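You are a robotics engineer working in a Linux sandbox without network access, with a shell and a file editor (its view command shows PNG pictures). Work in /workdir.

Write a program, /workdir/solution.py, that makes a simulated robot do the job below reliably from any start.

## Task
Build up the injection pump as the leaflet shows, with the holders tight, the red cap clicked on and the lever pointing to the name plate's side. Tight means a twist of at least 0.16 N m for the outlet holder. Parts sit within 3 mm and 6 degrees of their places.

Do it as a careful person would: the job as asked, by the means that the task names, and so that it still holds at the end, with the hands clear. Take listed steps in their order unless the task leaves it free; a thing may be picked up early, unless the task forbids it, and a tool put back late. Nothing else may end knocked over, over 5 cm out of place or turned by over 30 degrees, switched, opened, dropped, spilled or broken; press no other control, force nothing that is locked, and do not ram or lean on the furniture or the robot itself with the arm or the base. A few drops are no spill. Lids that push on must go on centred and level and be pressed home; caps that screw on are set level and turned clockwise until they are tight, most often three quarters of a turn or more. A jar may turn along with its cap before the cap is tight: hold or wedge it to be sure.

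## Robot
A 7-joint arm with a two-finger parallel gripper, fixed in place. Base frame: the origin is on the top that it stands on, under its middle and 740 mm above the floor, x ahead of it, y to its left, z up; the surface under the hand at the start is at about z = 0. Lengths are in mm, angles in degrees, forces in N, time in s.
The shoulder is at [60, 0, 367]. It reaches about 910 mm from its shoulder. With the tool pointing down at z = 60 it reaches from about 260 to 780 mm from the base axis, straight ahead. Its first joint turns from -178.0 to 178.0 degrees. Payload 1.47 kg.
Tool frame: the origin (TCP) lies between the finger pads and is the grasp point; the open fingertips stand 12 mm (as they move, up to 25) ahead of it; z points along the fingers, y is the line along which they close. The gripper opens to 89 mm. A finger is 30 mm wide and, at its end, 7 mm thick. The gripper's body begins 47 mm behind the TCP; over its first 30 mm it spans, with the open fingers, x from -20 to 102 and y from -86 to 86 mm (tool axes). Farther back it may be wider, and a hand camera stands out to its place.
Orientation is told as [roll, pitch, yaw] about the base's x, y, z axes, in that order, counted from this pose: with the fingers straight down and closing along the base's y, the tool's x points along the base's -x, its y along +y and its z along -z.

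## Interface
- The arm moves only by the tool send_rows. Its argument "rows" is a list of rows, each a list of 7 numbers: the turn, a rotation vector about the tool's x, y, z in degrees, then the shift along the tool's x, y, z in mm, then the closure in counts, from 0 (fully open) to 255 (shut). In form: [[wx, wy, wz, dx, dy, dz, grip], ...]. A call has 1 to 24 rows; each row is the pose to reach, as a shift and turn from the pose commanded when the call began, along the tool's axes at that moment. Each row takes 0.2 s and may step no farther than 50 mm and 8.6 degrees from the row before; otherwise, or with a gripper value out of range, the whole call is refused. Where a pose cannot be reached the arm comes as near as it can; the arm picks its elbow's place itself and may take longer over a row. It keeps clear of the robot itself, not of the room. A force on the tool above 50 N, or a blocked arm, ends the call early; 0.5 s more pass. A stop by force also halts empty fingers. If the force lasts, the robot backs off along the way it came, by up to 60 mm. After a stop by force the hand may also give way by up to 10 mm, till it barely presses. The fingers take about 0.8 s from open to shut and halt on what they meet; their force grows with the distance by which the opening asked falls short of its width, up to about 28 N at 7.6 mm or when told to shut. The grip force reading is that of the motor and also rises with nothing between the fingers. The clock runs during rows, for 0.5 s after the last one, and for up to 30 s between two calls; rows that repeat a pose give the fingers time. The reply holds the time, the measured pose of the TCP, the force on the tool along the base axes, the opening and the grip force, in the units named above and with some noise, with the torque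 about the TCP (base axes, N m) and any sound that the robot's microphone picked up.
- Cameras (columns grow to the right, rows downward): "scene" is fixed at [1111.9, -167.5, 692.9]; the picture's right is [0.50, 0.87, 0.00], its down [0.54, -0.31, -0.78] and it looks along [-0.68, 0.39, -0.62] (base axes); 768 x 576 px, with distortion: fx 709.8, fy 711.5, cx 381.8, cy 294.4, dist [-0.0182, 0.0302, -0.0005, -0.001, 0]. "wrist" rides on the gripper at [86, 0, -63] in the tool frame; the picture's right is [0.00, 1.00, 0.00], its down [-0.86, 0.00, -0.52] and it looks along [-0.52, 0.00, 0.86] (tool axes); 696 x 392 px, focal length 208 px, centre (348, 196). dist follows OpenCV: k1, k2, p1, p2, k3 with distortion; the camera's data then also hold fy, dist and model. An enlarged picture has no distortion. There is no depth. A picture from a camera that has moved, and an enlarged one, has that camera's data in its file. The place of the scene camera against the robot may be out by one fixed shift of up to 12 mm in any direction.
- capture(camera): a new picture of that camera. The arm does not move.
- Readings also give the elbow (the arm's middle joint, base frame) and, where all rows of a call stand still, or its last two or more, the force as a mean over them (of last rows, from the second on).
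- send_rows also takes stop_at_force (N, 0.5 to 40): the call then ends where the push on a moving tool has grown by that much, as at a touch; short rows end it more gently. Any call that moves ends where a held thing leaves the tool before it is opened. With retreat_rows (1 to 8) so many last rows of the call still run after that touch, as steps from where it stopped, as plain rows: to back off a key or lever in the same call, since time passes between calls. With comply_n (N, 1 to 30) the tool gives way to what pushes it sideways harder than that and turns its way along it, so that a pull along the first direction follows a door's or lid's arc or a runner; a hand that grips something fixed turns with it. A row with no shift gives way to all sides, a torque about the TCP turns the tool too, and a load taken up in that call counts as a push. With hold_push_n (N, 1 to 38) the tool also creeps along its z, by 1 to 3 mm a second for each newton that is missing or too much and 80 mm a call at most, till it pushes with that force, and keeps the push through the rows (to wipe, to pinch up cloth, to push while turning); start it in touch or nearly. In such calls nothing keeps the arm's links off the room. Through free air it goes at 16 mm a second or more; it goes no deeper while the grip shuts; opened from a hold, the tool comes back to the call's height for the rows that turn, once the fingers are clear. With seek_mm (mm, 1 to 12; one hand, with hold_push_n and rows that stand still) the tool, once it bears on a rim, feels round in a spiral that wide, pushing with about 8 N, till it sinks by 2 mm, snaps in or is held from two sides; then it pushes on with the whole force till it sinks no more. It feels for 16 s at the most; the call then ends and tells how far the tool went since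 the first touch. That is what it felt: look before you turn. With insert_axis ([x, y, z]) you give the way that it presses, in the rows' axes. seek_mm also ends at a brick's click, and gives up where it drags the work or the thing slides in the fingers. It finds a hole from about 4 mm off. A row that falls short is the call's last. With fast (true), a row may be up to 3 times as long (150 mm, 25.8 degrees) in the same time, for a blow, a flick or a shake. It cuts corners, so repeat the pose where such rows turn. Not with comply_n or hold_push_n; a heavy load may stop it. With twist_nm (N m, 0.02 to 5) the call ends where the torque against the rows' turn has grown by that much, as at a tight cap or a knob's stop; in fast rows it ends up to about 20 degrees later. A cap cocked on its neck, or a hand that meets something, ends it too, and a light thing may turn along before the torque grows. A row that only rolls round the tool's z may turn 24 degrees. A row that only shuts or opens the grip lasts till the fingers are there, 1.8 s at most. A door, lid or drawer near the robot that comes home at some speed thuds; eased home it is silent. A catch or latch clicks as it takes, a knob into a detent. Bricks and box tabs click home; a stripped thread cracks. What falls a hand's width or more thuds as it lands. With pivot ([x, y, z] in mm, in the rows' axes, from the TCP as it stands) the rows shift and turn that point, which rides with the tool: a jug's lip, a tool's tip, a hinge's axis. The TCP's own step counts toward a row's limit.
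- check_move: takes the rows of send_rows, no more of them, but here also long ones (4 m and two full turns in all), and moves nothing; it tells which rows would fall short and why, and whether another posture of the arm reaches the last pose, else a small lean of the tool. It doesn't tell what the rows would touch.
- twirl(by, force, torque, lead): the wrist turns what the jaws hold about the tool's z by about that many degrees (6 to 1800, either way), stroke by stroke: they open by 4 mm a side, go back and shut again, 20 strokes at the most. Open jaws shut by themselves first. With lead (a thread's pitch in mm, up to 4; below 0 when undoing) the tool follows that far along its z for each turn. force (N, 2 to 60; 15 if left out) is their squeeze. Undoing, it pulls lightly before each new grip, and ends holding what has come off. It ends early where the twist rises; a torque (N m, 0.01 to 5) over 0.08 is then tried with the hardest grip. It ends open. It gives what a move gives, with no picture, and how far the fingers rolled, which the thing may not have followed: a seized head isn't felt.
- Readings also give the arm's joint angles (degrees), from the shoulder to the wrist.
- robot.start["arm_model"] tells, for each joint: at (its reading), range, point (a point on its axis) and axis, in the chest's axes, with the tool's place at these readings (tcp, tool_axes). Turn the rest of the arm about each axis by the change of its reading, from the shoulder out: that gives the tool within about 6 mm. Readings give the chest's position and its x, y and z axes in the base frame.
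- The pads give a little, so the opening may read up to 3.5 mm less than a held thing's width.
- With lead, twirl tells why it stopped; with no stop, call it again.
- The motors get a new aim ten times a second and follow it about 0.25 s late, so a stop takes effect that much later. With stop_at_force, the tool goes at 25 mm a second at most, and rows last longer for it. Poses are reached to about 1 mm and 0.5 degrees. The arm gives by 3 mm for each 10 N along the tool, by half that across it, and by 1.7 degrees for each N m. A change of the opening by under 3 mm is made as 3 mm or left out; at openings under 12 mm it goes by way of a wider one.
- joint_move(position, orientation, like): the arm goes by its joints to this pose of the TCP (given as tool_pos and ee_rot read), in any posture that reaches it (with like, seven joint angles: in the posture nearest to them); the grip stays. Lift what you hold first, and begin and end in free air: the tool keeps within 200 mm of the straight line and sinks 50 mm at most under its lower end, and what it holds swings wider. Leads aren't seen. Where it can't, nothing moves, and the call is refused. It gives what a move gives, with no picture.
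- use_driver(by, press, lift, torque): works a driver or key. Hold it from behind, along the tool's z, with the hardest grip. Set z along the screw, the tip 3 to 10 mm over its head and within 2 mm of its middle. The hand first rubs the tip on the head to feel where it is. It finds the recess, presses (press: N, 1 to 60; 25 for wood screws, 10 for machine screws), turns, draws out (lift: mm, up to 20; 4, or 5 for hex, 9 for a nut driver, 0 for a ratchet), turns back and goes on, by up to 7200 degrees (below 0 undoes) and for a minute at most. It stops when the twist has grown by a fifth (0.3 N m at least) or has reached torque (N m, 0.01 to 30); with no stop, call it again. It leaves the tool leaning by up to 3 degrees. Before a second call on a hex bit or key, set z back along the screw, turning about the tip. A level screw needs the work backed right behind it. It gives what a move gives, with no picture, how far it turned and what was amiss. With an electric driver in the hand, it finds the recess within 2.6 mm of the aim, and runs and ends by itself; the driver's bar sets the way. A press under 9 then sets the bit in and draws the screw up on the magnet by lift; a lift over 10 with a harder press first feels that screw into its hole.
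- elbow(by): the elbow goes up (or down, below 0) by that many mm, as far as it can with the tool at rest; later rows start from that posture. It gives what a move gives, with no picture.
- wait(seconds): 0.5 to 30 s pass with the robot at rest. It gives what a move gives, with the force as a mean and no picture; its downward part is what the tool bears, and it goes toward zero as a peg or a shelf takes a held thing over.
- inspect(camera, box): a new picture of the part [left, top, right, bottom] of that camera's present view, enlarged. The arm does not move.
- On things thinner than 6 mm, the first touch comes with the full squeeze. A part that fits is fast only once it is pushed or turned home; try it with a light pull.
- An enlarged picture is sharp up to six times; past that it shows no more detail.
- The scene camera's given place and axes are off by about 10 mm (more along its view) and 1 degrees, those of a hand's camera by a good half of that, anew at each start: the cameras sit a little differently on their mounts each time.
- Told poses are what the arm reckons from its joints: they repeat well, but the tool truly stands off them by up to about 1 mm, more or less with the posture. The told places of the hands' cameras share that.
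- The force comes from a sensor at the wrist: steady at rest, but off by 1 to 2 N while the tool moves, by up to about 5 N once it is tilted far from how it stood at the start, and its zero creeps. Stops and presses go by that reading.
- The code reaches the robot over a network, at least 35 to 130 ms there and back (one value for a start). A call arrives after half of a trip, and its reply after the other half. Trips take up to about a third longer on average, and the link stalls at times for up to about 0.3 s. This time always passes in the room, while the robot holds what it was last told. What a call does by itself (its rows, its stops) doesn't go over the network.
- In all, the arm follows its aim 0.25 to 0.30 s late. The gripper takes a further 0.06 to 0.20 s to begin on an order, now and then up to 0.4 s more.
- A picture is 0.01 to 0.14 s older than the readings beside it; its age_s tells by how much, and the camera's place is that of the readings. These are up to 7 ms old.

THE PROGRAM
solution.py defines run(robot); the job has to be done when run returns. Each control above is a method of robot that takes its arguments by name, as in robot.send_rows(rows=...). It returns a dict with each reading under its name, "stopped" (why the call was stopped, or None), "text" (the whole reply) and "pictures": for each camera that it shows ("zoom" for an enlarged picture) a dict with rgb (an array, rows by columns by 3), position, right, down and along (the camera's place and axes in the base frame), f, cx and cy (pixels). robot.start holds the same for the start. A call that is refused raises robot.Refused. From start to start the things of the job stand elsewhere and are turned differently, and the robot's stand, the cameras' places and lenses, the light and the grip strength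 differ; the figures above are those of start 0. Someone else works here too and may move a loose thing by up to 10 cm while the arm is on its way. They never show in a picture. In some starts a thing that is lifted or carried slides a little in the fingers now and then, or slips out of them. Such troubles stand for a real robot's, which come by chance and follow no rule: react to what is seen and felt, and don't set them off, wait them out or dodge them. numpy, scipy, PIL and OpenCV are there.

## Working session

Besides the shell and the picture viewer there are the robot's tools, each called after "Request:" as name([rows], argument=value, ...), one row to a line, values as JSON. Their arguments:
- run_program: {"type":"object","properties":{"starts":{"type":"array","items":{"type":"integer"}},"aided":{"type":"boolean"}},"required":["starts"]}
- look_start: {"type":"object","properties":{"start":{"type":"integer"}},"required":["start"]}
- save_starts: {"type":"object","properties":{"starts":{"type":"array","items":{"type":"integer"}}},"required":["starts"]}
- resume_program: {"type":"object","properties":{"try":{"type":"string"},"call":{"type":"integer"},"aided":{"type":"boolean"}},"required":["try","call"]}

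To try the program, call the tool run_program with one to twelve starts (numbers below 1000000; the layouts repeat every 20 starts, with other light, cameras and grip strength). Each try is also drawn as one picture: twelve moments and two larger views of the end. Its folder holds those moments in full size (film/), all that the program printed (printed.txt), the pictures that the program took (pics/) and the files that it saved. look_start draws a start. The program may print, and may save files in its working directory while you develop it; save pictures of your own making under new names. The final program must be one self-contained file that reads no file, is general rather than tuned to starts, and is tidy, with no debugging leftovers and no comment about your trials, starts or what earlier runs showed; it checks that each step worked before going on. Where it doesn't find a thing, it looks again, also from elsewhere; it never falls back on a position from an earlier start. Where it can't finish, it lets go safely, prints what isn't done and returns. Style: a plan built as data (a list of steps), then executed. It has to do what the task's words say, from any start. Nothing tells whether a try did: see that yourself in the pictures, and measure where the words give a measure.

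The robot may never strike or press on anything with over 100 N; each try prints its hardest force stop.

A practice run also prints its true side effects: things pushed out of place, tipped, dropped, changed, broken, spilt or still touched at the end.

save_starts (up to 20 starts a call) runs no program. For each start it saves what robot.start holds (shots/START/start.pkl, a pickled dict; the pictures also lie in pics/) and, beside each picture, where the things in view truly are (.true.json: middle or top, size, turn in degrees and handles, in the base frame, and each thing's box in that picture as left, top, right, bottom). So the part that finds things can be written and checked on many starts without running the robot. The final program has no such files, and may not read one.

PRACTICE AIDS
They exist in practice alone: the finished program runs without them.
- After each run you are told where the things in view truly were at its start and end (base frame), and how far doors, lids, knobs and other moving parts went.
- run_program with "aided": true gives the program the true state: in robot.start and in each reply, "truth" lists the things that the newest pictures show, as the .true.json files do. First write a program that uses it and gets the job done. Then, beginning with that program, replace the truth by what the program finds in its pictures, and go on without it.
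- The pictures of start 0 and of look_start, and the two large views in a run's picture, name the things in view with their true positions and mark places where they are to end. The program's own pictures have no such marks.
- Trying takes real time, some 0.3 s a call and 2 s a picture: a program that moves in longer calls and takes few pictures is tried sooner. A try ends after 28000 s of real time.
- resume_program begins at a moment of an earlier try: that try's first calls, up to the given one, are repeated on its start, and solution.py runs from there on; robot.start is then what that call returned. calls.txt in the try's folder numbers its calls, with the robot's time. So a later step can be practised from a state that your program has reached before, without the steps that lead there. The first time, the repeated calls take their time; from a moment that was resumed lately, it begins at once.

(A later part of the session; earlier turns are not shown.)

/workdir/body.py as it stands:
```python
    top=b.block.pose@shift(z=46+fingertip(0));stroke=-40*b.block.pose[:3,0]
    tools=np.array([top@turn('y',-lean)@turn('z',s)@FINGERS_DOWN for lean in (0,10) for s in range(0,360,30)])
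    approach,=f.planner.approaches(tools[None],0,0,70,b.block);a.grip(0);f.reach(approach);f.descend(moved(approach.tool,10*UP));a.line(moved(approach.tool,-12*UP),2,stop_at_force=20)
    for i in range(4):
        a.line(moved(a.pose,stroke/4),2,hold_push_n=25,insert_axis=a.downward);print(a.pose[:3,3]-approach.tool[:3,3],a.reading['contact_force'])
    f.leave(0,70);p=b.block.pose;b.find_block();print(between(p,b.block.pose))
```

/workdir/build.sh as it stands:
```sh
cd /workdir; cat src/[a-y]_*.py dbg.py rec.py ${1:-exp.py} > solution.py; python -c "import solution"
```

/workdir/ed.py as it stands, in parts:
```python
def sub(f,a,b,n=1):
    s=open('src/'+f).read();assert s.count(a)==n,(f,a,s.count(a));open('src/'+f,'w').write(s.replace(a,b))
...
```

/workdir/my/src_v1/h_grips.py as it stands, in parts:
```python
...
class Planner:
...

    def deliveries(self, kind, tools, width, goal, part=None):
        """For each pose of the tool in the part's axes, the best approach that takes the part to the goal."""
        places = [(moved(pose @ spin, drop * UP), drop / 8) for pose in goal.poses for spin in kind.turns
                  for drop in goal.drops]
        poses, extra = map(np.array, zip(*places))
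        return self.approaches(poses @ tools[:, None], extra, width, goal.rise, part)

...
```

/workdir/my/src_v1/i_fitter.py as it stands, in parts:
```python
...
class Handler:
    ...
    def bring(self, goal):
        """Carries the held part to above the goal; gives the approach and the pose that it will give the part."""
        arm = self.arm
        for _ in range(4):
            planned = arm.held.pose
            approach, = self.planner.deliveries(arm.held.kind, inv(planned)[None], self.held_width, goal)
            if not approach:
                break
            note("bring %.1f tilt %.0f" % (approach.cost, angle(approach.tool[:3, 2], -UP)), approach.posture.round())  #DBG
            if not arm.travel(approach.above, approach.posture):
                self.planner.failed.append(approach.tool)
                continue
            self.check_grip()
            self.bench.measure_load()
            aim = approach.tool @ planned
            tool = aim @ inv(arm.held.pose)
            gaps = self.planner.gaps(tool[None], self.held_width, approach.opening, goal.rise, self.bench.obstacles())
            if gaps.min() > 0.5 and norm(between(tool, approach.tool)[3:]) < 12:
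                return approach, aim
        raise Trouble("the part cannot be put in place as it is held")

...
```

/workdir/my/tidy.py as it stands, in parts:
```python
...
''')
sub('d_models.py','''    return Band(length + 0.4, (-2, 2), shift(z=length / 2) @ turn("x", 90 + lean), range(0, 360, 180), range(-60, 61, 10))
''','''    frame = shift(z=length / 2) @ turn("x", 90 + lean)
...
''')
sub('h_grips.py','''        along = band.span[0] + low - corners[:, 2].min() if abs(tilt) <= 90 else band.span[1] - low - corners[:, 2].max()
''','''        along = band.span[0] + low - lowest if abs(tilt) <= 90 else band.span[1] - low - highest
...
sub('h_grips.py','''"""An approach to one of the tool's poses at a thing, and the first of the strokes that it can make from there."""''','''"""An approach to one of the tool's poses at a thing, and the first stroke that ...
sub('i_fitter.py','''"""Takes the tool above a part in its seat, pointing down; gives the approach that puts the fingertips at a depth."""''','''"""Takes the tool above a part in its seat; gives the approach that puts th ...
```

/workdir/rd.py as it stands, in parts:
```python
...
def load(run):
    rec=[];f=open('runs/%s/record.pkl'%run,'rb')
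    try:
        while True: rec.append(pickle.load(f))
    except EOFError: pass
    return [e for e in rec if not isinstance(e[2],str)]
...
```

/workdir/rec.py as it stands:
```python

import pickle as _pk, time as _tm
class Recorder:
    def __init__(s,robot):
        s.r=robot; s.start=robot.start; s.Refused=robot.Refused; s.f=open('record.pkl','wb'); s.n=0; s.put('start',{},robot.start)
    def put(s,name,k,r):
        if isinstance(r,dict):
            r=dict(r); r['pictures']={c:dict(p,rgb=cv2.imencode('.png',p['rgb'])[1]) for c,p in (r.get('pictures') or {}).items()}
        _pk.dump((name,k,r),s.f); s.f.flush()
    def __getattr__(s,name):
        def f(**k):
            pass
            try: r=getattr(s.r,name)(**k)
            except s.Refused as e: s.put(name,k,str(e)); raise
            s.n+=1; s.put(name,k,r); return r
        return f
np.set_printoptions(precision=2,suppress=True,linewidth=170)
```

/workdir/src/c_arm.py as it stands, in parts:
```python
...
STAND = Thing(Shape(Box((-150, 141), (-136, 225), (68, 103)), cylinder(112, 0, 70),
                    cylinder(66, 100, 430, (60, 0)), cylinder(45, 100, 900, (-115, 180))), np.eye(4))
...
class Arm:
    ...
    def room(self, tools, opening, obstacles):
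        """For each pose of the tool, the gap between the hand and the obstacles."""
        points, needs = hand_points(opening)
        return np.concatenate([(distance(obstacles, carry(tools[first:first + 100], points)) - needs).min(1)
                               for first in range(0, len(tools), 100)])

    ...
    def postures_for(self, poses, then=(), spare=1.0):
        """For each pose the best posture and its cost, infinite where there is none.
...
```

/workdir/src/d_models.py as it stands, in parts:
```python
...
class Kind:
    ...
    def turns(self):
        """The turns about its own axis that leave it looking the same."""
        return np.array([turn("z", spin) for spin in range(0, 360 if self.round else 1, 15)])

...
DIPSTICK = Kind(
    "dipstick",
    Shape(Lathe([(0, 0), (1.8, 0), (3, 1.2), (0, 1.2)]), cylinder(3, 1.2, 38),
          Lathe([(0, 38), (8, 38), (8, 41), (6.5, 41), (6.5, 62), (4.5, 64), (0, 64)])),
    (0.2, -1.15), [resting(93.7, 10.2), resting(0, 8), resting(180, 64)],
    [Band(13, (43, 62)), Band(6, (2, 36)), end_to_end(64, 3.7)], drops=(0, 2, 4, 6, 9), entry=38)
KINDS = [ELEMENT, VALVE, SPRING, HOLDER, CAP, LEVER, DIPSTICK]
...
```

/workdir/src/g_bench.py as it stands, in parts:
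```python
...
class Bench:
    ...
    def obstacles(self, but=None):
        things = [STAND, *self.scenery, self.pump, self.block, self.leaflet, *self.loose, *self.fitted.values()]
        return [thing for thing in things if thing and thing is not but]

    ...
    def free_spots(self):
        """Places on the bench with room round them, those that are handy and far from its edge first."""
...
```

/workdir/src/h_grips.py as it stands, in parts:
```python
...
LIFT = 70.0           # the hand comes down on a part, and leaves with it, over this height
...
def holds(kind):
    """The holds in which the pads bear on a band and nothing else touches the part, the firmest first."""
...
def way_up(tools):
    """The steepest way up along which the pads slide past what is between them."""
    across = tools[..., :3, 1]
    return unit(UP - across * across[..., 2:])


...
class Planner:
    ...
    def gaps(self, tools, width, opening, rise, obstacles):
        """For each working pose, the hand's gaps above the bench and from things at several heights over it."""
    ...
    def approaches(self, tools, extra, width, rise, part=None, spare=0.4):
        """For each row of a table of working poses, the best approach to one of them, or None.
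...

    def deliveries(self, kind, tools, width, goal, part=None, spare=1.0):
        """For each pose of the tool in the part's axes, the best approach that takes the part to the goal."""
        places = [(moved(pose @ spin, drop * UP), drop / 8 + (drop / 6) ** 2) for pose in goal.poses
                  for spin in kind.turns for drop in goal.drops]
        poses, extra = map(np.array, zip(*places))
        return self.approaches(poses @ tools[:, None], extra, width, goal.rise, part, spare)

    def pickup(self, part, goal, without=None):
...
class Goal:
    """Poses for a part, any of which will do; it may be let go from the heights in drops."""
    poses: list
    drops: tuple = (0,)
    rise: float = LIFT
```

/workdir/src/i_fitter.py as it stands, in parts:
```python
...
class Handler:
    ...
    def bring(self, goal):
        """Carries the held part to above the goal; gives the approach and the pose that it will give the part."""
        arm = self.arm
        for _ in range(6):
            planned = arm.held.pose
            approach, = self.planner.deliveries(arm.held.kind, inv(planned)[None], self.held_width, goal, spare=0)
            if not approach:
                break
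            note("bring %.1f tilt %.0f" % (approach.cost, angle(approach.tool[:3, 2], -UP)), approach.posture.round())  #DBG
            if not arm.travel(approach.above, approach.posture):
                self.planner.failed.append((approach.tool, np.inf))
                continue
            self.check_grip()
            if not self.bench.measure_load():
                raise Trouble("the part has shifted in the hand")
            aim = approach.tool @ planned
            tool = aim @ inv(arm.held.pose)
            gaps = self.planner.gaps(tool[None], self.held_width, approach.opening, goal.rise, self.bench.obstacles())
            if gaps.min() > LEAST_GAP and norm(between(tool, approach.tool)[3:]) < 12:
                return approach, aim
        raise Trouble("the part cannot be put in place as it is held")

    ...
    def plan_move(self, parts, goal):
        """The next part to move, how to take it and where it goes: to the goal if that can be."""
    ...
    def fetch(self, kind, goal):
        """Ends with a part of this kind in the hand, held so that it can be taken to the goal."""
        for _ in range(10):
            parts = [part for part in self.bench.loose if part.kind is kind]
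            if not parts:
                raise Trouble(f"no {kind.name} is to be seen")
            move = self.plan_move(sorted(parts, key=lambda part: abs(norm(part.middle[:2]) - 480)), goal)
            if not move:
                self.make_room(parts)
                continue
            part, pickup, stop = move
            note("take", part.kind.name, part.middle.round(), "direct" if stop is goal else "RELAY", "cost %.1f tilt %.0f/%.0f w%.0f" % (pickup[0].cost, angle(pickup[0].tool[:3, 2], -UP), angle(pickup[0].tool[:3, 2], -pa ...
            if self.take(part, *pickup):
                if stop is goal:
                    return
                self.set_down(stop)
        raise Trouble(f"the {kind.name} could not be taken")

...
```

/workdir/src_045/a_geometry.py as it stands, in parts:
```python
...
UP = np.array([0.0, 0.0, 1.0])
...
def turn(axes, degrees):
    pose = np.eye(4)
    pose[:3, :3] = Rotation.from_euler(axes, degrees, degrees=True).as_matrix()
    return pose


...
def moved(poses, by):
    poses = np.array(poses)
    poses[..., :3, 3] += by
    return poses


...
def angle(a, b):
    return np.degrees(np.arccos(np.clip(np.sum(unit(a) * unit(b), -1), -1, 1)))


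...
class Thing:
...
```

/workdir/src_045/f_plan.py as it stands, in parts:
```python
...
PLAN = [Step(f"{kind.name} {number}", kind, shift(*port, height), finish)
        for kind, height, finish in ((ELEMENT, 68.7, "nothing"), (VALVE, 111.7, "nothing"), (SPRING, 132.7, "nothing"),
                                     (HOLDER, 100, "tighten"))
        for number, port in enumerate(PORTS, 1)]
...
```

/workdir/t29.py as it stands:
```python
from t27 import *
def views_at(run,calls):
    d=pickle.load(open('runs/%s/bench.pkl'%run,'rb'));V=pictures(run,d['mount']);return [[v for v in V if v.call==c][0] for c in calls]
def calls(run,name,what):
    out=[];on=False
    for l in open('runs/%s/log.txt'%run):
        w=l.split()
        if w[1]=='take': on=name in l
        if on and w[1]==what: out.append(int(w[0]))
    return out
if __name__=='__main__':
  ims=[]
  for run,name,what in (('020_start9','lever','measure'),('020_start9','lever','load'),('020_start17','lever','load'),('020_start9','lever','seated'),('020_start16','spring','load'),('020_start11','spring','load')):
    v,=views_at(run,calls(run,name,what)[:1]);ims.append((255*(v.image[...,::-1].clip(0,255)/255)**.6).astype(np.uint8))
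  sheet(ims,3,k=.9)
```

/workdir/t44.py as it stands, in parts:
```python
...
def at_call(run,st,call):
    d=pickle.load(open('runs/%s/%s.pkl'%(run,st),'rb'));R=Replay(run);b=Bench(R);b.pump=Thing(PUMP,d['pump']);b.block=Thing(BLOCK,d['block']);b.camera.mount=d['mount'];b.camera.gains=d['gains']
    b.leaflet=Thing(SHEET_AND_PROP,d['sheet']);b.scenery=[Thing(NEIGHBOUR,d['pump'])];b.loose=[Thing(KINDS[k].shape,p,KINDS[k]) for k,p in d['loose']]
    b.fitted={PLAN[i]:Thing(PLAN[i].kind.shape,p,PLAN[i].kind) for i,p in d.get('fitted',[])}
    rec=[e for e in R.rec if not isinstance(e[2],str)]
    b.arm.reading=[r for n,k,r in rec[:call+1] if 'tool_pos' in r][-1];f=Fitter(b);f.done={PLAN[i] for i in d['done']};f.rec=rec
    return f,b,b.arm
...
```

```bash
cd /workdir; cat exp_drop.py; cat exp.py; cat res.py
```

```text
_run=run
def run(robot):
    robot=Recorder(robot);NOTE.update(f=open('log.txt','w'),robot=robot)
    rng=np.random.default_rng(int(abs(robot.start['tool_pos'][0])*100+robot.start['pictures']['scene']['rgb'].sum()%1000));old=Arm.swing;st=dict(seen=set(),k=None)
    olds=Fitter.insert
    def insert(self,step,goal):
        st['k']=step not in st['seen'] and rng.uniform()<DROP.get(step.kind.name.split()[-1],0);st['seen'].add(step);return olds(self,step,goal)
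    def swing(self,start,end,target=None):
        if self.held and st['k']:
            st['k']=False;old(self,start,start+(end-start)*rng.uniform(.05,.95));note('DROP',self.held.kind.name,self.pose[:3,3].round())
            self.grip(self.width+12);self.grip(0);raise Trouble('test drop')
        return old(self,start,end,target)
    Arm.swing=swing;Fitter.insert=insert
    _run(robot)
DROP=dict(element=.35,valve=.35,spring=.35,holder=.25,lever=.6,cap=.6,dipstick=.6)
_run=run
def run(robot):
    robot=Recorder(robot);NOTE.update(f=open('log.txt','w'),robot=robot)
    _run(robot)
"""python res.py RUN STATEFILE [body.py] -> builds solution.py that resumes with that state"""
import pickle,sys,os,glob
run,st=sys.argv[1:3];first=pickle.load(open('runs/%s/record.pkl'%run,'rb'))[2]
first={k:v for k,v in first.items() if k!='text'};first['pictures']={'wrist':{k:v for k,v in first['pictures']['wrist'].items() if k!='rgb'}}
d=pickle.load(open('runs/%s/%s.pkl'%(run,st),'rb'))
body=open(sys.argv[3]).read() if len(sys.argv)>3 else "    f.work();print('done',len(f.done))\n"
open('exp2.py','w').write('def run(robot):\n    f=revive(robot,*_pk.loads(%r));b=f.bench;a=f.arm;robot=a.robot\n'%pickle.dumps((first,d))+body)
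os.system('sh build.sh exp2.py')
```

```bash
cd /workdir; for f in body5.py body6.py; do echo "--- $f"; cat $f; done; cat dbg.py | tail -30
```

```text
--- body5.py
    rng=np.random.default_rng(SEED);a.opening=0
    def dip():
        t=robot.r.capture(camera='wrist')['truth'];t=t['things'] if isinstance(t,dict) else t
        t=[x for x in t if x['name']=='dipstick'];return (t[0]['centre'],t[0]['tilt']) if t else None
    a.line(moved(a.pose,-33*UP),4);home=moved(a.pose,-4*UP);a.grip(24);print(dip(),home[:3,3]);bad=0
    for i in range(N):
        a.line(home);a.trim(home);a.grip(0);h=rng.choice(HS);off=np.r_[rng.uniform(-1,1,2)*OFF,h]
        a.line(moved(home,off),4,stop_at_force=8,comply_n=2);F=a.reading['contact_force'];a.grip(24);a.rest();d=dip()
        if not d or norm(np.subtract(d[0],(178,325,60)))>1.2 or d[1]>2:
            print(i,'h',h,off.round(1),F,d);a.call('wait',seconds=3);d=dip();print('   later',d);bad+=1
            if not d or norm(np.subtract(d[0],(178,325,60)))>1.5: break
    print('cycles',i+1,'bad',bad)
--- body6.py
    SEED,N,HS,OFF=2,160,(0.5,3),1.2
    rng=np.random.default_rng(SEED);a.opening=0
    def dip():
        t=robot.r.capture(camera='wrist')['truth'];t=t['things'] if isinstance(t,dict) else t
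        t=[x for x in t if x['name']=='dipstick'];return (t[0]['centre'],t[0]['tilt']) if t else None
    a.line(moved(a.pose,-33*UP),4);home=moved(a.pose,-4*UP);a.grip(24);print(dip(),home[:3,3]);bad=0
    for i in range(N):
        a.line(home);a.trim(home);a.grip(0);h=rng.choice(HS);off=np.r_[rng.uniform(-1,1,2)*OFF,h]
        a.line(moved(home,off),4,stop_at_force=8,comply_n=2);F=a.reading['contact_force'];a.grip(24);a.rest();d=dip()
        if not d or norm(np.subtract(d[0],(178,325,60)))>1.2 or d[1]>2:
            print(i,'h',h,off.round(1),F,d);a.call('wait',seconds=3);d=dip();print('   later',d);bad+=1
            if not d or norm(np.subtract(d[0],(178,325,60)))>1.5: break
    print('cycles',i+1,'bad',bad)
LOG=[]
NOTE={'f':None,'robot':None}
def note(*a):
    r=NOTE['robot'];line=('%4d '%r.n if r else '')+' '.join(map(str,a))
    if NOTE['f']: NOTE['f'].write(line+'\n');NOTE['f'].flush()
    else: print(line)
def snap(f):
    import pickle
    b=f.bench;r=NOTE['robot']
    if r is None: return
    pickle.dump(dict(mount=b.camera.mount,gains=b.camera.gains,pump=b.pump.pose,block=b.block.pose if b.block else None,sheet=b.leaflet.pose,loose=[(KINDS.index(p.kind),p.pose) for p in b.loose],
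      fitted=[(PLAN.index(s),t.pose) for s,t in b.fitted.items()],done=[PLAN.index(s) for s in f.done],opening=f.arm.opening),open('state%d.pkl'%r.n,'wb'))
    import os,shutil
    if not os.path.exists('bench.pkl'): shutil.copy('state%d.pkl'%r.n,'bench.pkl');note('loose',len(b.loose))
def revive(robot,first,d):
    now=robot.start;first['pictures']['wrist']['rgb']=np.zeros((392,696,3),np.uint8);robot.start=first
    robot=Recorder(robot);NOTE.update(f=open('log.txt','w'),robot=robot)
    b=Bench(robot);b.arm.reading=robot.wait(seconds=.5);b.pump=Thing(PUMP,d['pump']);b.block=Thing(BLOCK,d['block']);b.camera.mount=d['mount'];b.camera.gains=d['gains']
    b.leaflet=Thing(SHEET_AND_PROP,d['sheet']);b.scenery=[Thing(NEIGHBOUR,d['pump'])];b.loose=[Thing(KINDS[k].shape,p,KINDS[k]) for k,p in d['loose']]
    b.fitted={PLAN[i]:Thing(PLAN[i].kind.shape,p,PLAN[i].kind) for i,p in d.get('fitted',[])};b.arm.opening=d.get('opening',0)
    f=Fitter(b);f.done={PLAN[i] for i in d.get('done',[])};_pk.dump(d,open('bench.pkl','wb'));return f
```

```bash
cd /workdir; ls runs/044_start412; head -3 runs/044_start412/calls.txt; grep -n -A12 '== dipstick' runs/041_start412/log.txt | head -16 | cut -c1-140; sed -n 552,575p runs/044_start412/calls.txt | tr '\n' ';'; echo; sed -n 552,575p runs/041_start412/calls.txt | tr '\n' ';'; cat runs/044_start412/printed.txt runs/043_start412/printed.txt; cat my/t90a.txt my/t90b.txt | wc -l
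```

```text
bench.pkl
calls.txt
film
film.png
log.txt
pics
printed.txt
record.pkl
solution.py
1 0.1 s capture
2 2.6 s joint_move
3 3.7 s wait
189: 534 == dipstick t=1198
190- 534 take dipstick [695. 397.   8.] RELAY cost 6.6 tilt 10/93 w64
191- 538 measure 0.79 [-0.29 -0.1   0.39 -0.11  0.1  -0.01]
192- 541 grip 64.4 64.1 [-0.18 -0.05  0.4   0.15 -0.08 -0.08]
193- 542 bring 1.0 tilt 5 [ 15.  18.  -2. 139. -10.  25. -67.]
194- 545 load [0.71 0.71] [ 0.22  0.8  -0.15  0.4  -0.03 -0.04]
195- 550 lower  [0.45 0.33 0.47] [-1.2, -0.2, 0.8]
196- 555 examine dipstick [469.  84.   8.] 94 -> ('dipstick', '94', array([ 0.8, -2.2, -0.3]))
197- 555 take dipstick [470.  81.   8.] direct cost 7.6 tilt 49/45 w13
198- 559 measure 0.80 [-0.77  0.65  0.53 -0.15  0.41 -0.01]
199- 563 grip 13 12.7 [ 0.05 -0.02 -0.03 -0.11  0.19  0.27]
200- 564 bring 2.7 tilt 45 [ 92.  15.   3. 133. -40.  68. -27.]
201- 569 load [0.68 0.68] [-0.34  0.3   0.06  0.37  0.5  -0.23]
--
220: 605 == dipstick t=1328
221- 605 TROUBLE no dipstick is to be seen
552 1251.4 s send_rows;553 1252.8 s joint_move;554 1253.9 s wait;555 1253.9 s inspect;556 1270.9 s send_rows;557 1273.8 s joint_move;558 1274.8 s wait;559 1274.9 s inspect;560 1278.2 s send_rows;561 1279.2 s send_rows;562 1280.8 s send_rows;563 1282.2 s send_rows;564 1285.8 s send_rows;565 1287.5 s joint_move;566 1291.7 s joint_move;567 1292.8 s joint_move;568 1293.9 s wait;569 1293.9 s inspect;570 1294.1 s inspect;571 1296.2 s send_rows;572 1297.2 s wait;573 1299.8 s send_rows;574 1301.0 s send_rows;575 1301.1 s capture;
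552 1251.4 s send_rows;553 1252.8 s joint_move;554 1253.9 s wait;555 1253.9 s inspect;556 1270.9 s send_rows;557 1273.8 s joint_move;558 1274.8 s wait;559 1274.9 s inspect;560 1278.2 s send_rows;561 1279.2 s send_rows;562 1280.8 s send_rows;563 1282.2 s send_rows;564 1285.8 s send_rows;565 1287.5 s joint_move;566 1291.7 s joint_move;567 1292.8 s joint_move;568 1293.9 s wait;569 1293.9 s inspect;570 1294.1 s inspect;571 1296.2 s send_rows;572 1300.4 s send_rows;573 1301.6 s send_rows;574 1303.6 s send_rows;575 1304.7 s wait;([178.0, 325.0, 60.0], 0) [158.5 335.6  98.5]
cycles 160 bad 0
([178.0, 325.0, 60.0], 0) [158.5 335.6  98.5]
22 h 9 [0.9 0.9 9. ] [-3.7, -3.2, 0.0] ([183.0, 327.0, 60.0], 3)
   later ([183.0, 323.0, 60.0], 2)
cycles 23 bad 1
84
```

```bash
cd /workdir; sed -i '1s/.*/    SEED,N,HS,OFF=3,130,(6,),1.2/' body6.py; python res.py 041_start412 state534 body6.py; tail -14 solution.py | cut -c1-120
```

```text
    f=revive(robot,*_pk.loads(b'\x80\x04\x95\x1e\x14\x00\x00\x00\x00\x00\x00}\x94(\x8c\x07stopped\x94N\x8c\x04time\x94G\
    SEED,N,HS,OFF=3,130,(6,),1.2
    rng=np.random.default_rng(SEED);a.opening=0
    def dip():
        t=robot.r.capture(camera='wrist')['truth'];t=t['things'] if isinstance(t,dict) else t
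        t=[x for x in t if x['name']=='dipstick'];return (t[0]['centre'],t[0]['tilt']) if t else None
    a.line(moved(a.pose,-33*UP),4);home=moved(a.pose,-4*UP);a.grip(24);print(dip(),home[:3,3]);bad=0
    for i in range(N):
        a.line(home);a.trim(home);a.grip(0);h=rng.choice(HS);off=np.r_[rng.uniform(-1,1,2)*OFF,h]
        a.line(moved(home,off),4,stop_at_force=8,comply_n=2);F=a.reading['contact_force'];a.grip(24);a.rest();d=dip()
        if not d or norm(np.subtract(d[0],(178,325,60)))>1.2 or d[1]>2:
            print(i,'h',h,off.round(1),F,d);a.call('wait',seconds=3);d=dip();print('   later',d);bad+=1
            if not d or norm(np.subtract(d[0],(178,325,60)))>1.5: break
    print('cycles',i+1,'bad',bad)
```

Request:
resume_program(try="041_start412", call=571, aided=true)

```text
start 412: the program ran to its end; ended at 1350 s after 50 calls; force stops 0; side effects: none; picture: runs/046_start412/film.png
truly, at the start (base frame, mm): pumping element middle [701.0, 344.0, 26.0], turned -11.0 degrees; delivery valve middle [540.0, 325.0, 53.0], turned 0.0 degrees; delivery spring middle [540.0, 275.0, 57.0], turned 0.0 degrees; pumping element middle [403.0, 172.0, 26.0], turned -121.0 degrees; delivery valve middle [590.0, 325.0, 53.0], turned 0.0 degrees; delivery spring middle [590.0, 275.0, 57.0], turned 0.0 degrees; pumping element middle [622.0, 119.0, 26.0], turned -130.0 degrees; delivery valve middle [640.0, 325.0, 53.0], turned 0.0 degrees; delivery spring middle [640.0, 275.0, 57.0], turned 0.0 degrees; dipstick middle [696.0, 398.0, 8.0], turned 33.0 degrees; speed lever middle [475.0, 193.0, 8.0], turned -5.0 degrees; outlet holder middle [180.0, 92.0, 17.0], turned -49.0 degrees; outlet holder middle [306.0, 112.0, 17.0], turned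 -31.0 degrees; outlet holder middle [250.0, 201.0, 17.0], turned -155.0 degrees; breather cap middle [478.0, 372.0, 10.0], turned 128.0 degrees; pump parts block middle [590.0, 300.0, 27.0], turned 0.0 degrees
truly, at the end (base frame, mm): dipstick middle [174.0, 323.0, 60.0], turned 84.0 degrees; speed lever middle [418.0, 285.0, 79.0], turned -1.0 degrees; outlet holder middle [348.0, 325.0, 133.0], turned -29.0 degrees; outlet holder middle [232.0, 325.0, 133.0], turned -89.0 degrees; outlet holder middle [290.0, 325.0, 133.0], turned -87.0 degrees; breather cap middle [418.0, 345.0, 81.0], turned -173.0 degrees; pump nut middle [5.0, 300.0, 90.0], turned 0.0 degrees; pump end plate middle [-55.0, 300.0, 81.0], turned 0.0 degrees; leaflet middle [315.0, 558.0, 133.0], turned 3.0 degrees; pump nut middle [-115.0, 300.0, 90.0], turned 0.0 degrees; leaflet middle [-145.0, 539.0, 133.0], turned 0.0 degrees; pump parts block middle [590.0, 300.0, 27.0], turned 0.0 degrees
([178.0, 325.0, 60.0], 0) [158.3 335.8  97.8]
4 h 6 [ 0.6 -0.9  6. ] [-2.4, -1.2, 0.5] ([173.0, 326.0, 60.0], 0)
   later ([174.0, 323.0, 60.0], 0)
cycles 5 bad 1
```

```bash
cd /workdir; pkill -f t90.py; cat my/t90a.txt my/t90b.txt | grep -E 'NONE|ENDLESS|Error|dipstick'; sh build.sh; cat > t91.py <<'E'
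from t44 import *
import sys
lay=pickle.load(open('my/layouts.pkl','rb'))
for L in map(int,sys.argv[1:]):
    run,st=lay[L];f,b,a=at_call(run,'state%d'%st,st);kind=DIPSTICK;seat=b.pump.pose@PLAN[-1].seat;b.loose=[]
    pose=moved(kind.rests[0],next(b.free_spots()))
    H=[h for h in holds(kind) if h.width==13];tools=np.array([h.tool for h in H])
    free=(f.planner.gaps((pose@kind.turns@tools[:,None]).reshape(-1,4,4),13,18,LIFT,[])[0].reshape(len(H),-1)).max(1)
    best={}
    for h,fr in zip(H,free):
        key=(round(angle(h.tool[:3,2],-UP)),h.tool[2,0]<-1e-6)
        if fr>1.2 and (key not in best or h.tool[2,3]>best[key].tool[2,3]): best[key]=h
    names={b.pump:'P',b.block:'B',b.leaflet:'L',STAND:'S',b.scenery[0]:'N'}
    print('layout',L)
    for key,h in sorted(best.items()):
        if key[0]>105: continue
        T=np.array([seat@turn('z',s)@h.tool for s in range(0,360,15)]);row=[]
        post,cost=a.postures_for(moved(T,60*way_up(T)),[T],0)
        for t,c,s in zip(T,cost,range(0,360,15)):
            g,n=min((a.room(t[None],18,[o])[0],names.get(o,'h')) for o in b.obstacles())
            if g>-12: row.append('%d:%s%.0f%s'%(s,n,g,'' if np.isfinite(c) else 'x'))
        print(key,'z %.0f'%h.tool[2,3],' '.join(row))
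E
OMP_NUM_THREADS=1 python t91.py 10 3 13 0 2
```

```text
10 dipstick 94 direct 23s tilt 30 w13 drop 6
10 dipstick 180 relay->94 d0 53s | direct 21s tilt 30 w13 drop 6
2 dipstick 94 direct 16s tilt 90 w13 drop 0
2 dipstick 180 relay->94 d0 40s | direct 18s tilt 45 w13 drop 4
5 dipstick 94 direct 16s tilt 60 w13 drop 6
5 dipstick 180 relay->94 d0 41s | direct 18s tilt 45 w13 drop 4
5 lever 90 relay->90 d0 30s | relay->90 d0 31s | relay->90 d0 29s | relay->0 d13 25s | ENDLESS
8 dipstick 94 direct 14s tilt 60 w13 drop 6
8 dipstick 180 relay->94 d0 49s | direct 16s tilt 45 w13 drop 4
0 dipstick 94 direct 12s tilt 75 w13 drop 6
0 dipstick 180 relay->94 d0 50s | direct 18s tilt 45 w13 drop 4
13 dipstick 94 relay->94 d0 24s | direct 17s tilt 45 w13 drop 4
13 dipstick 180 relay->94 d0 51s | direct 17s tilt 45 w13 drop 4
3 dipstick 94 relay->94 d0 15s | direct 10s tilt 75 w13 drop 6
3 dipstick 180 relay->94 d0 40s | direct 14s tilt 60 w13 drop 6
6 dipstick 94 relay->94 d0 21s | direct 17s tilt 60 w13 drop 6
6 dipstick 180 relay->94 d0 63s | direct 21s tilt 45 w13 drop 4
6 lever 90 relay->90 d0 35s | relay->90 d0 30s | relay->90 d0 34s | relay->0 d13 18s | ENDLESS
11 dipstick 94 direct 16s tilt 30 w13 drop -0
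11 dipstick 180 relay->94 d0 41s | direct 17s tilt 45 w13 drop 4
19 dipstick 94 relay->94 d0 23s | direct 21s tilt 30 w13 drop 6
19 dipstick 180 relay->94 d0 110s | direct 19s tilt 30 w13 drop 6
layout 10
(30, np.True_) z 71 0:N-6x 15:N-5x 30:N-0x 45:P4x 60:P4x 75:P3 90:P2 105:h-7 150:h-11 165:h-11 195:h-11 210:h-11 255:h-7 270:P2x 285:P3x 300:P4x 315:P4x 330:P4x 345:N-5x
(45, np.True_) z 65 60:S-5x 75:P-1x 90:P-1 105:P-4 120:P-8 135:h-11 225:h-11 240:P-8 255:P-4 270:L-9x 285:L-9x 300:P-1x 315:P-1x 330:P-1x 345:N-4x
(60, np.False_) z 60 60:P-9x 75:L-12x 90:L-9x 105:L-11x 120:P-4x 135:P-4x 150:P-4x 165:N-5x 240:S-4x 255:P-4x 270:P-4x 285:P-4x 300:P-9x
(60, np.True_) z 60 75:S-9x 90:P-4 105:P-4 120:P-9 240:P-9x 300:P-4x 315:P-4x 330:P-4x 345:N-5x
(75, np.False_) z 58 120:N-10x 135:N-9x 150:N-3x 285:P-4x 300:P-9x
(75, np.True_) z 58 105:P-4 120:P-9 300:N-10x 330:N-3x
(90, np.False_) z 64 150:N-10x 285:P-4x 300:P-8x
(90, np.True_) z 64 105:P-4x 120:P-8 330:N-10x
(105, np.False_) z 50 270:S-8x 285:P-4x 300:P-10x
(105, np.True_) z 50 90:S-8x 105:P-4x 120:P-10x
layout 3
(30, np.True_) z 71 0:N-6 15:N-5 30:N-0 45:P4x 60:P4x 75:P3 90:P2 105:h-7 150:h-11 165:h-11 180:h-11 195:h-11 210:h-11 255:h-7 270:P2 285:P3 300:P4 315:P4 330:P4 345:N-5
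(45, np.True_) z 67 30:N-9x 45:P1x 60:P1x 75:P1 90:P1 105:P-4 120:P-8 240:P-8 255:P-4 270:P1 285:P1 300:P1 315:P1 330:P1 345:N-4
(60, np.False_) z 60 60:P-9x 75:P-4x 90:P-4x 105:P-4x 120:P-4x 135:P-4x 150:P-4 165:N-6x 210:N-9x 225:P-4x 240:P-4x 255:P-4x 270:P-4x 285:P-4x 300:P-9x
(60, np.True_) z 60 30:N-9x 45:P-4x 60:P-4x 75:P-4 90:P-4 105:P-4 120:P-9 240:P-9x 255:P-4x 270:P-4x 285:P-4x 300:P-4x 315:P-4x 330:P-4 345:N-5
(75, np.False_) z 58 75:L-11x 105:N-3x 120:N-10x 135:N-9x 150:N-3x 225:S-6x 240:S-3x 255:S-7x 270:P-1x 285:P-4x 300:P-9
(75, np.True_) z 58 45:S-6x 60:S-3x 75:S-7x 90:P-1 105:P-4 120:P-9 285:N-3x 300:N-10x 330:N-3x
(90, np.False_) z 68 105:N-1x 150:N-8x 225:N-4x 240:S3x 255:S-2x 270:P2x 285:P-4 300:P-8
(90, np.True_) z 68 45:N-4x 60:S3x 75:S-2x 90:P2 105:P-4 120:P-8 285:N-1x 330:N-8x
(105, np.False_) z 50 105:P-3x 225:N-5x 240:P-2x 255:S-4x 270:P-3x 285:P-4x 300:P-10x
(105, np.True_) z 50 45:N-5x 60:P-2x 75:S-4x 90:P-3x 105:P-4x 120:P-10x 285:P-3x
layout 13
(30, np.True_) z 71 0:N-7 15:S-7 30:S-10x 45:S-10 60:S-10x 75:S-10x 90:P2x 105:h-5x 120:h-12 165:h-12 180:h-11 195:h-12 240:h-12 255:h-5 270:P2 285:P4 300:P4 315:P4 330:P4 345:N-4
(45, np.True_) z 62 90:P-4x 105:P-4x 120:P-8 240:P-8 255:L-7 270:L-10 285:P-4 300:P-4 315:P-4 330:P-4 345:N-4
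(60, np.False_) z 60 60:P-9x 90:L-7x 120:P-4x 135:P-4x 150:P-4x 165:N-5x 285:S-9x 300:P-9x
(60, np.True_) z 60 105:S-9 120:P-9 240:L-10x 300:P-4x 315:P-4x 330:P-4 345:N-5
(75, np.False_) z 58 120:N-10x 135:N-9x 150:N-3x 285:S-10x 300:P-9x
(75, np.True_) z 58 105:S-10 120:P-9 300:N-10x 330:N-3x
(90, np.False_) z 64 150:N-10x 285:S-10x 300:P-8
(90, np.True_) z 64 105:S-10 120:P-8 330:N-10x
(105, np.False_) z 50 285:S-9x 300:P-10x
(105, np.True_) z 50 105:S-9x 120:P-10x
layout 0
(30, np.True_) z 71 0:N-6 15:N-5 30:N-0 45:S-8 60:S-2x 75:P3x 90:P2 105:h-7 120:h-12 150:h-11 165:h-11 180:h-12 195:h-11 210:h-11 240:h-12 255:h-7 270:P2 285:P3 300:P4 315:P4 330:P4 345:N-5
(45, np.True_) z 67 30:N-9 75:P1x 90:P1 105:P-4 120:P-8 165:h-12 195:h-12 240:P-8 255:P-4 270:P1 285:P1 300:P1 315:P1 330:P1 345:N-4
(60, np.False_) z 63 45:P-11 60:P-9 75:P-4x 90:P-1x 105:P-1x 120:P-1x 135:P-1x 150:P-1 165:N-6 180:N-11x 195:N-11x 210:N-9x 240:S-7x 255:P-1x 270:P-1x 285:P-4x 300:P-9x 315:P-11x
(60, np.True_) z 63 30:N-9 75:P-1x 90:P-1 105:P-4 120:P-9 135:P-11 225:P-11 240:P-9 255:P-4x 270:P-1x 285:P-1x 300:P-1x 315:N-2x 330:P-1 345:N-5
(75, np.False_) z 58 60:P-9x 75:L-5x 90:L-1x 105:L-5x 120:N-8x 135:N-8x 150:N-2x 270:P-1x 285:P-4x 300:P-9x
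(75, np.True_) z 58 90:P-1 105:P-4 120:P-9 240:P-9x 255:L-5x 270:L-7x 285:L-5x 300:N-8x 330:N-2x
(90, np.False_) z 68 60:L-12x 150:N-8x 270:P2x 285:P-4x 300:P-8x
(90, np.True_) z 68 90:P2 105:P-4 120:P-8 240:L-12x 330:N-8x
(105, np.False_) z 50 270:P-3x 285:P-4x 300:P-10x
(105, np.True_) z 50 90:P-3x 105:P-4x 120:P-10x
layout 2
(30, np.True_) z 71 0:N-6 15:N-5 30:N-0 45:P4x 60:P4x 75:P3 90:P2 105:h-7 150:h-11 165:h-11 180:h-12 195:h-11 210:h-11 255:h-7 270:P2 285:P3 300:P4 315:P4 330:P4 345:N-5
(45, np.True_) z 67 30:N-9 45:P1x 60:P1x 75:P1x 90:P1 105:P-4 120:P-8 165:h-12 195:h-12 240:P-8 255:P-4 270:P1 285:P1 300:P1 315:P1 330:P1 345:N-4
(60, np.False_) z 60 60:P-9x 75:P-4x 90:P-4x 105:P-4x 120:P-4x 135:P-4x 150:P-4 165:N-6 210:N-9x 225:P-4x 240:P-4x 255:P-4x 270:P-4x 285:P-4x 300:P-9x
(60, np.True_) z 60 30:N-9 45:S-8x 60:P-4x 75:P-4x 90:P-4 105:P-4 120:P-9 240:P-9x 255:L-7x 270:L-12x 285:L-10x 300:P-4x 315:P-4x 330:P-4 345:N-5
(75, np.False_) z 58 120:N-10x 135:N-9x 150:N-3x 255:P-1 270:P-1 285:P-4x 300:P-9x
(75, np.True_) z 58 75:P-1 90:P-1 105:P-4 120:P-9 300:N-10x 330:N-3x
(90, np.False_) z 68 150:N-8x 255:P4 270:P2x 285:P-4x 300:P-8
(90, np.True_) z 68 75:P4 90:P2 105:P-4 120:P-8 330:N-8x
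(105, np.False_) z 50 225:S-10x 240:S-8x 255:P-3x 270:P-3x 285:P-4x 300:P-10x
(105, np.True_) z 50 45:S-10x 60:S-8x 75:P-3x 90:P-3x 105:P-4x 120:P-10x
```

```bash
cd /workdir; python - <<'E'
from ed import *
sub('d_models.py','drops=(0, 2, 4, 6, 9), entry=38','drops=(0, 2), entry=38')
sub('h_grips.py','''    rise: float = LIFT
''','''    rise: float = LIFT
    spare: float = 1.0  # how much room is kept there while the part is not in the hand yet
''')
sub('h_grips.py','def deliveries(self, kind, tools, width, goal, part=None, spare=1.0):','def deliveries(self, kind, tools, width, goal, part=None):')
sub('h_grips.py','''        return self.approaches(poses @ tools[:, None], extra, width, goal.rise, part, spare)
''','''        return self.approaches(poses @ tools[:, None], extra, width, goal.rise, part, goal.spare if part else 0)
''')
sub('i_fitter.py','self.held_width, goal, spare=0)','self.held_width, goal)')
sub('i_fitter.py','''held so that it can be taken to the goal."""
        for _ in range(10):
''','''held so that it can be taken to the goal.

        With each move that this takes, it makes do with less room at the goal.
        """
        for moves in range(10):
            goal.spare = 0.7 ** moves
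''')
E
sh build.sh; cat > t92.py <<'E'
from t44 import *
import sys
lay=pickle.load(open('my/layouts.pkl','rb'));rng=np.random.default_rng(int(sys.argv[1]))
for L in map(int,sys.argv[2:]):
    run,st=lay[L];f,b,a=at_call(run,'state%d'%st,st);del f.rec
    kind=DIPSTICK;step=PLAN[-1];b.loose=[]
    spots=list(b.free_spots());spot=spots[rng.integers(len(spots))]
    pose=turn('z',rng.uniform(0,360))@kind.rests[0];pose=moved(pose,(spot-Thing(kind.shape,pose).middle)*(1,1,0));part=Thing(kind.shape,pose,kind);b.loose=[part]
    seat=b.pump.pose@step.seat;goal=Goal([seat],kind.drops,kind.entry+22);out=[]
    for n in range(6):
        goal.spare=.7**n;t0=time.time();mv=f.plan_move([part],goal)
        if not mv: out.append('NONE %.0fs'%(time.time()-t0));break
        if mv[2] is goal:
            hold=inv(part.pose)@mv[1][0].tool;b.loose=[];put,=f.planner.deliveries(kind,hold[None],mv[1][1],goal)
            out.append('direct %.0fs tilt %.0f w%.0f drop %.0f cost %.1f'%(time.time()-t0,angle(hold[:3,2],-UP),mv[1][1],(put.tool@inv(hold))[2,3]-seat[2,3],put.cost));break
        part.pose=mv[2].poses[0];out.append('relay->%.0f d%d %.0fs'%(angle(part.pose[:3,2],UP),max(mv[2].drops),time.time()-t0))
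    else: out.append('ENDLESS')
    print(L,' | '.join(out),flush=True)
E
export OMP_NUM_THREADS=1; (timeout 560 python t92.py 1 10 2 5 8 0 15 > my/t92a.txt 2>&1 &) ; timeout 560 python t92.py 2 19 13 3 6 11 18 > my/t92b.txt 2>&1; sleep 10; cat my/t92?.txt
```

```text
10 relay->94 d0 52s | relay->94 d0 48s | relay->94 d0 52s | relay->94 d0 52s | relay->94 d0 55s | relay->94 d0 19s | ENDLESS
2 direct 9s tilt 30 w13 drop -0 cost 1.3
5 relay->94 d0 17s | direct 12s tilt 45 w13 drop 2 cost 2.2
8 direct 9s tilt 30 w13 drop 0 cost 1.3
0 direct 10s tilt 30 w13 drop 2 cost 1.9
15 direct 10s tilt 30 w13 drop 0 cost 1.4
19 relay->94 d0 53s | relay->94 d0 51s | relay->94 d0 51s | relay->94 d0 51s | relay->94 d0 51s | relay->94 d0 19s | ENDLESS
13 direct 11s tilt 30 w13 drop -0 cost 1.4
3 direct 10s tilt 30 w13 drop -0 cost 1.3
6 direct 11s tilt 30 w13 drop -0 cost 1.3
11 direct 7s tilt 30 w13 drop -0 cost 1.3
18 relay->94 d0 14s | direct 12s tilt 45 w13 drop 2 cost 2.1
```

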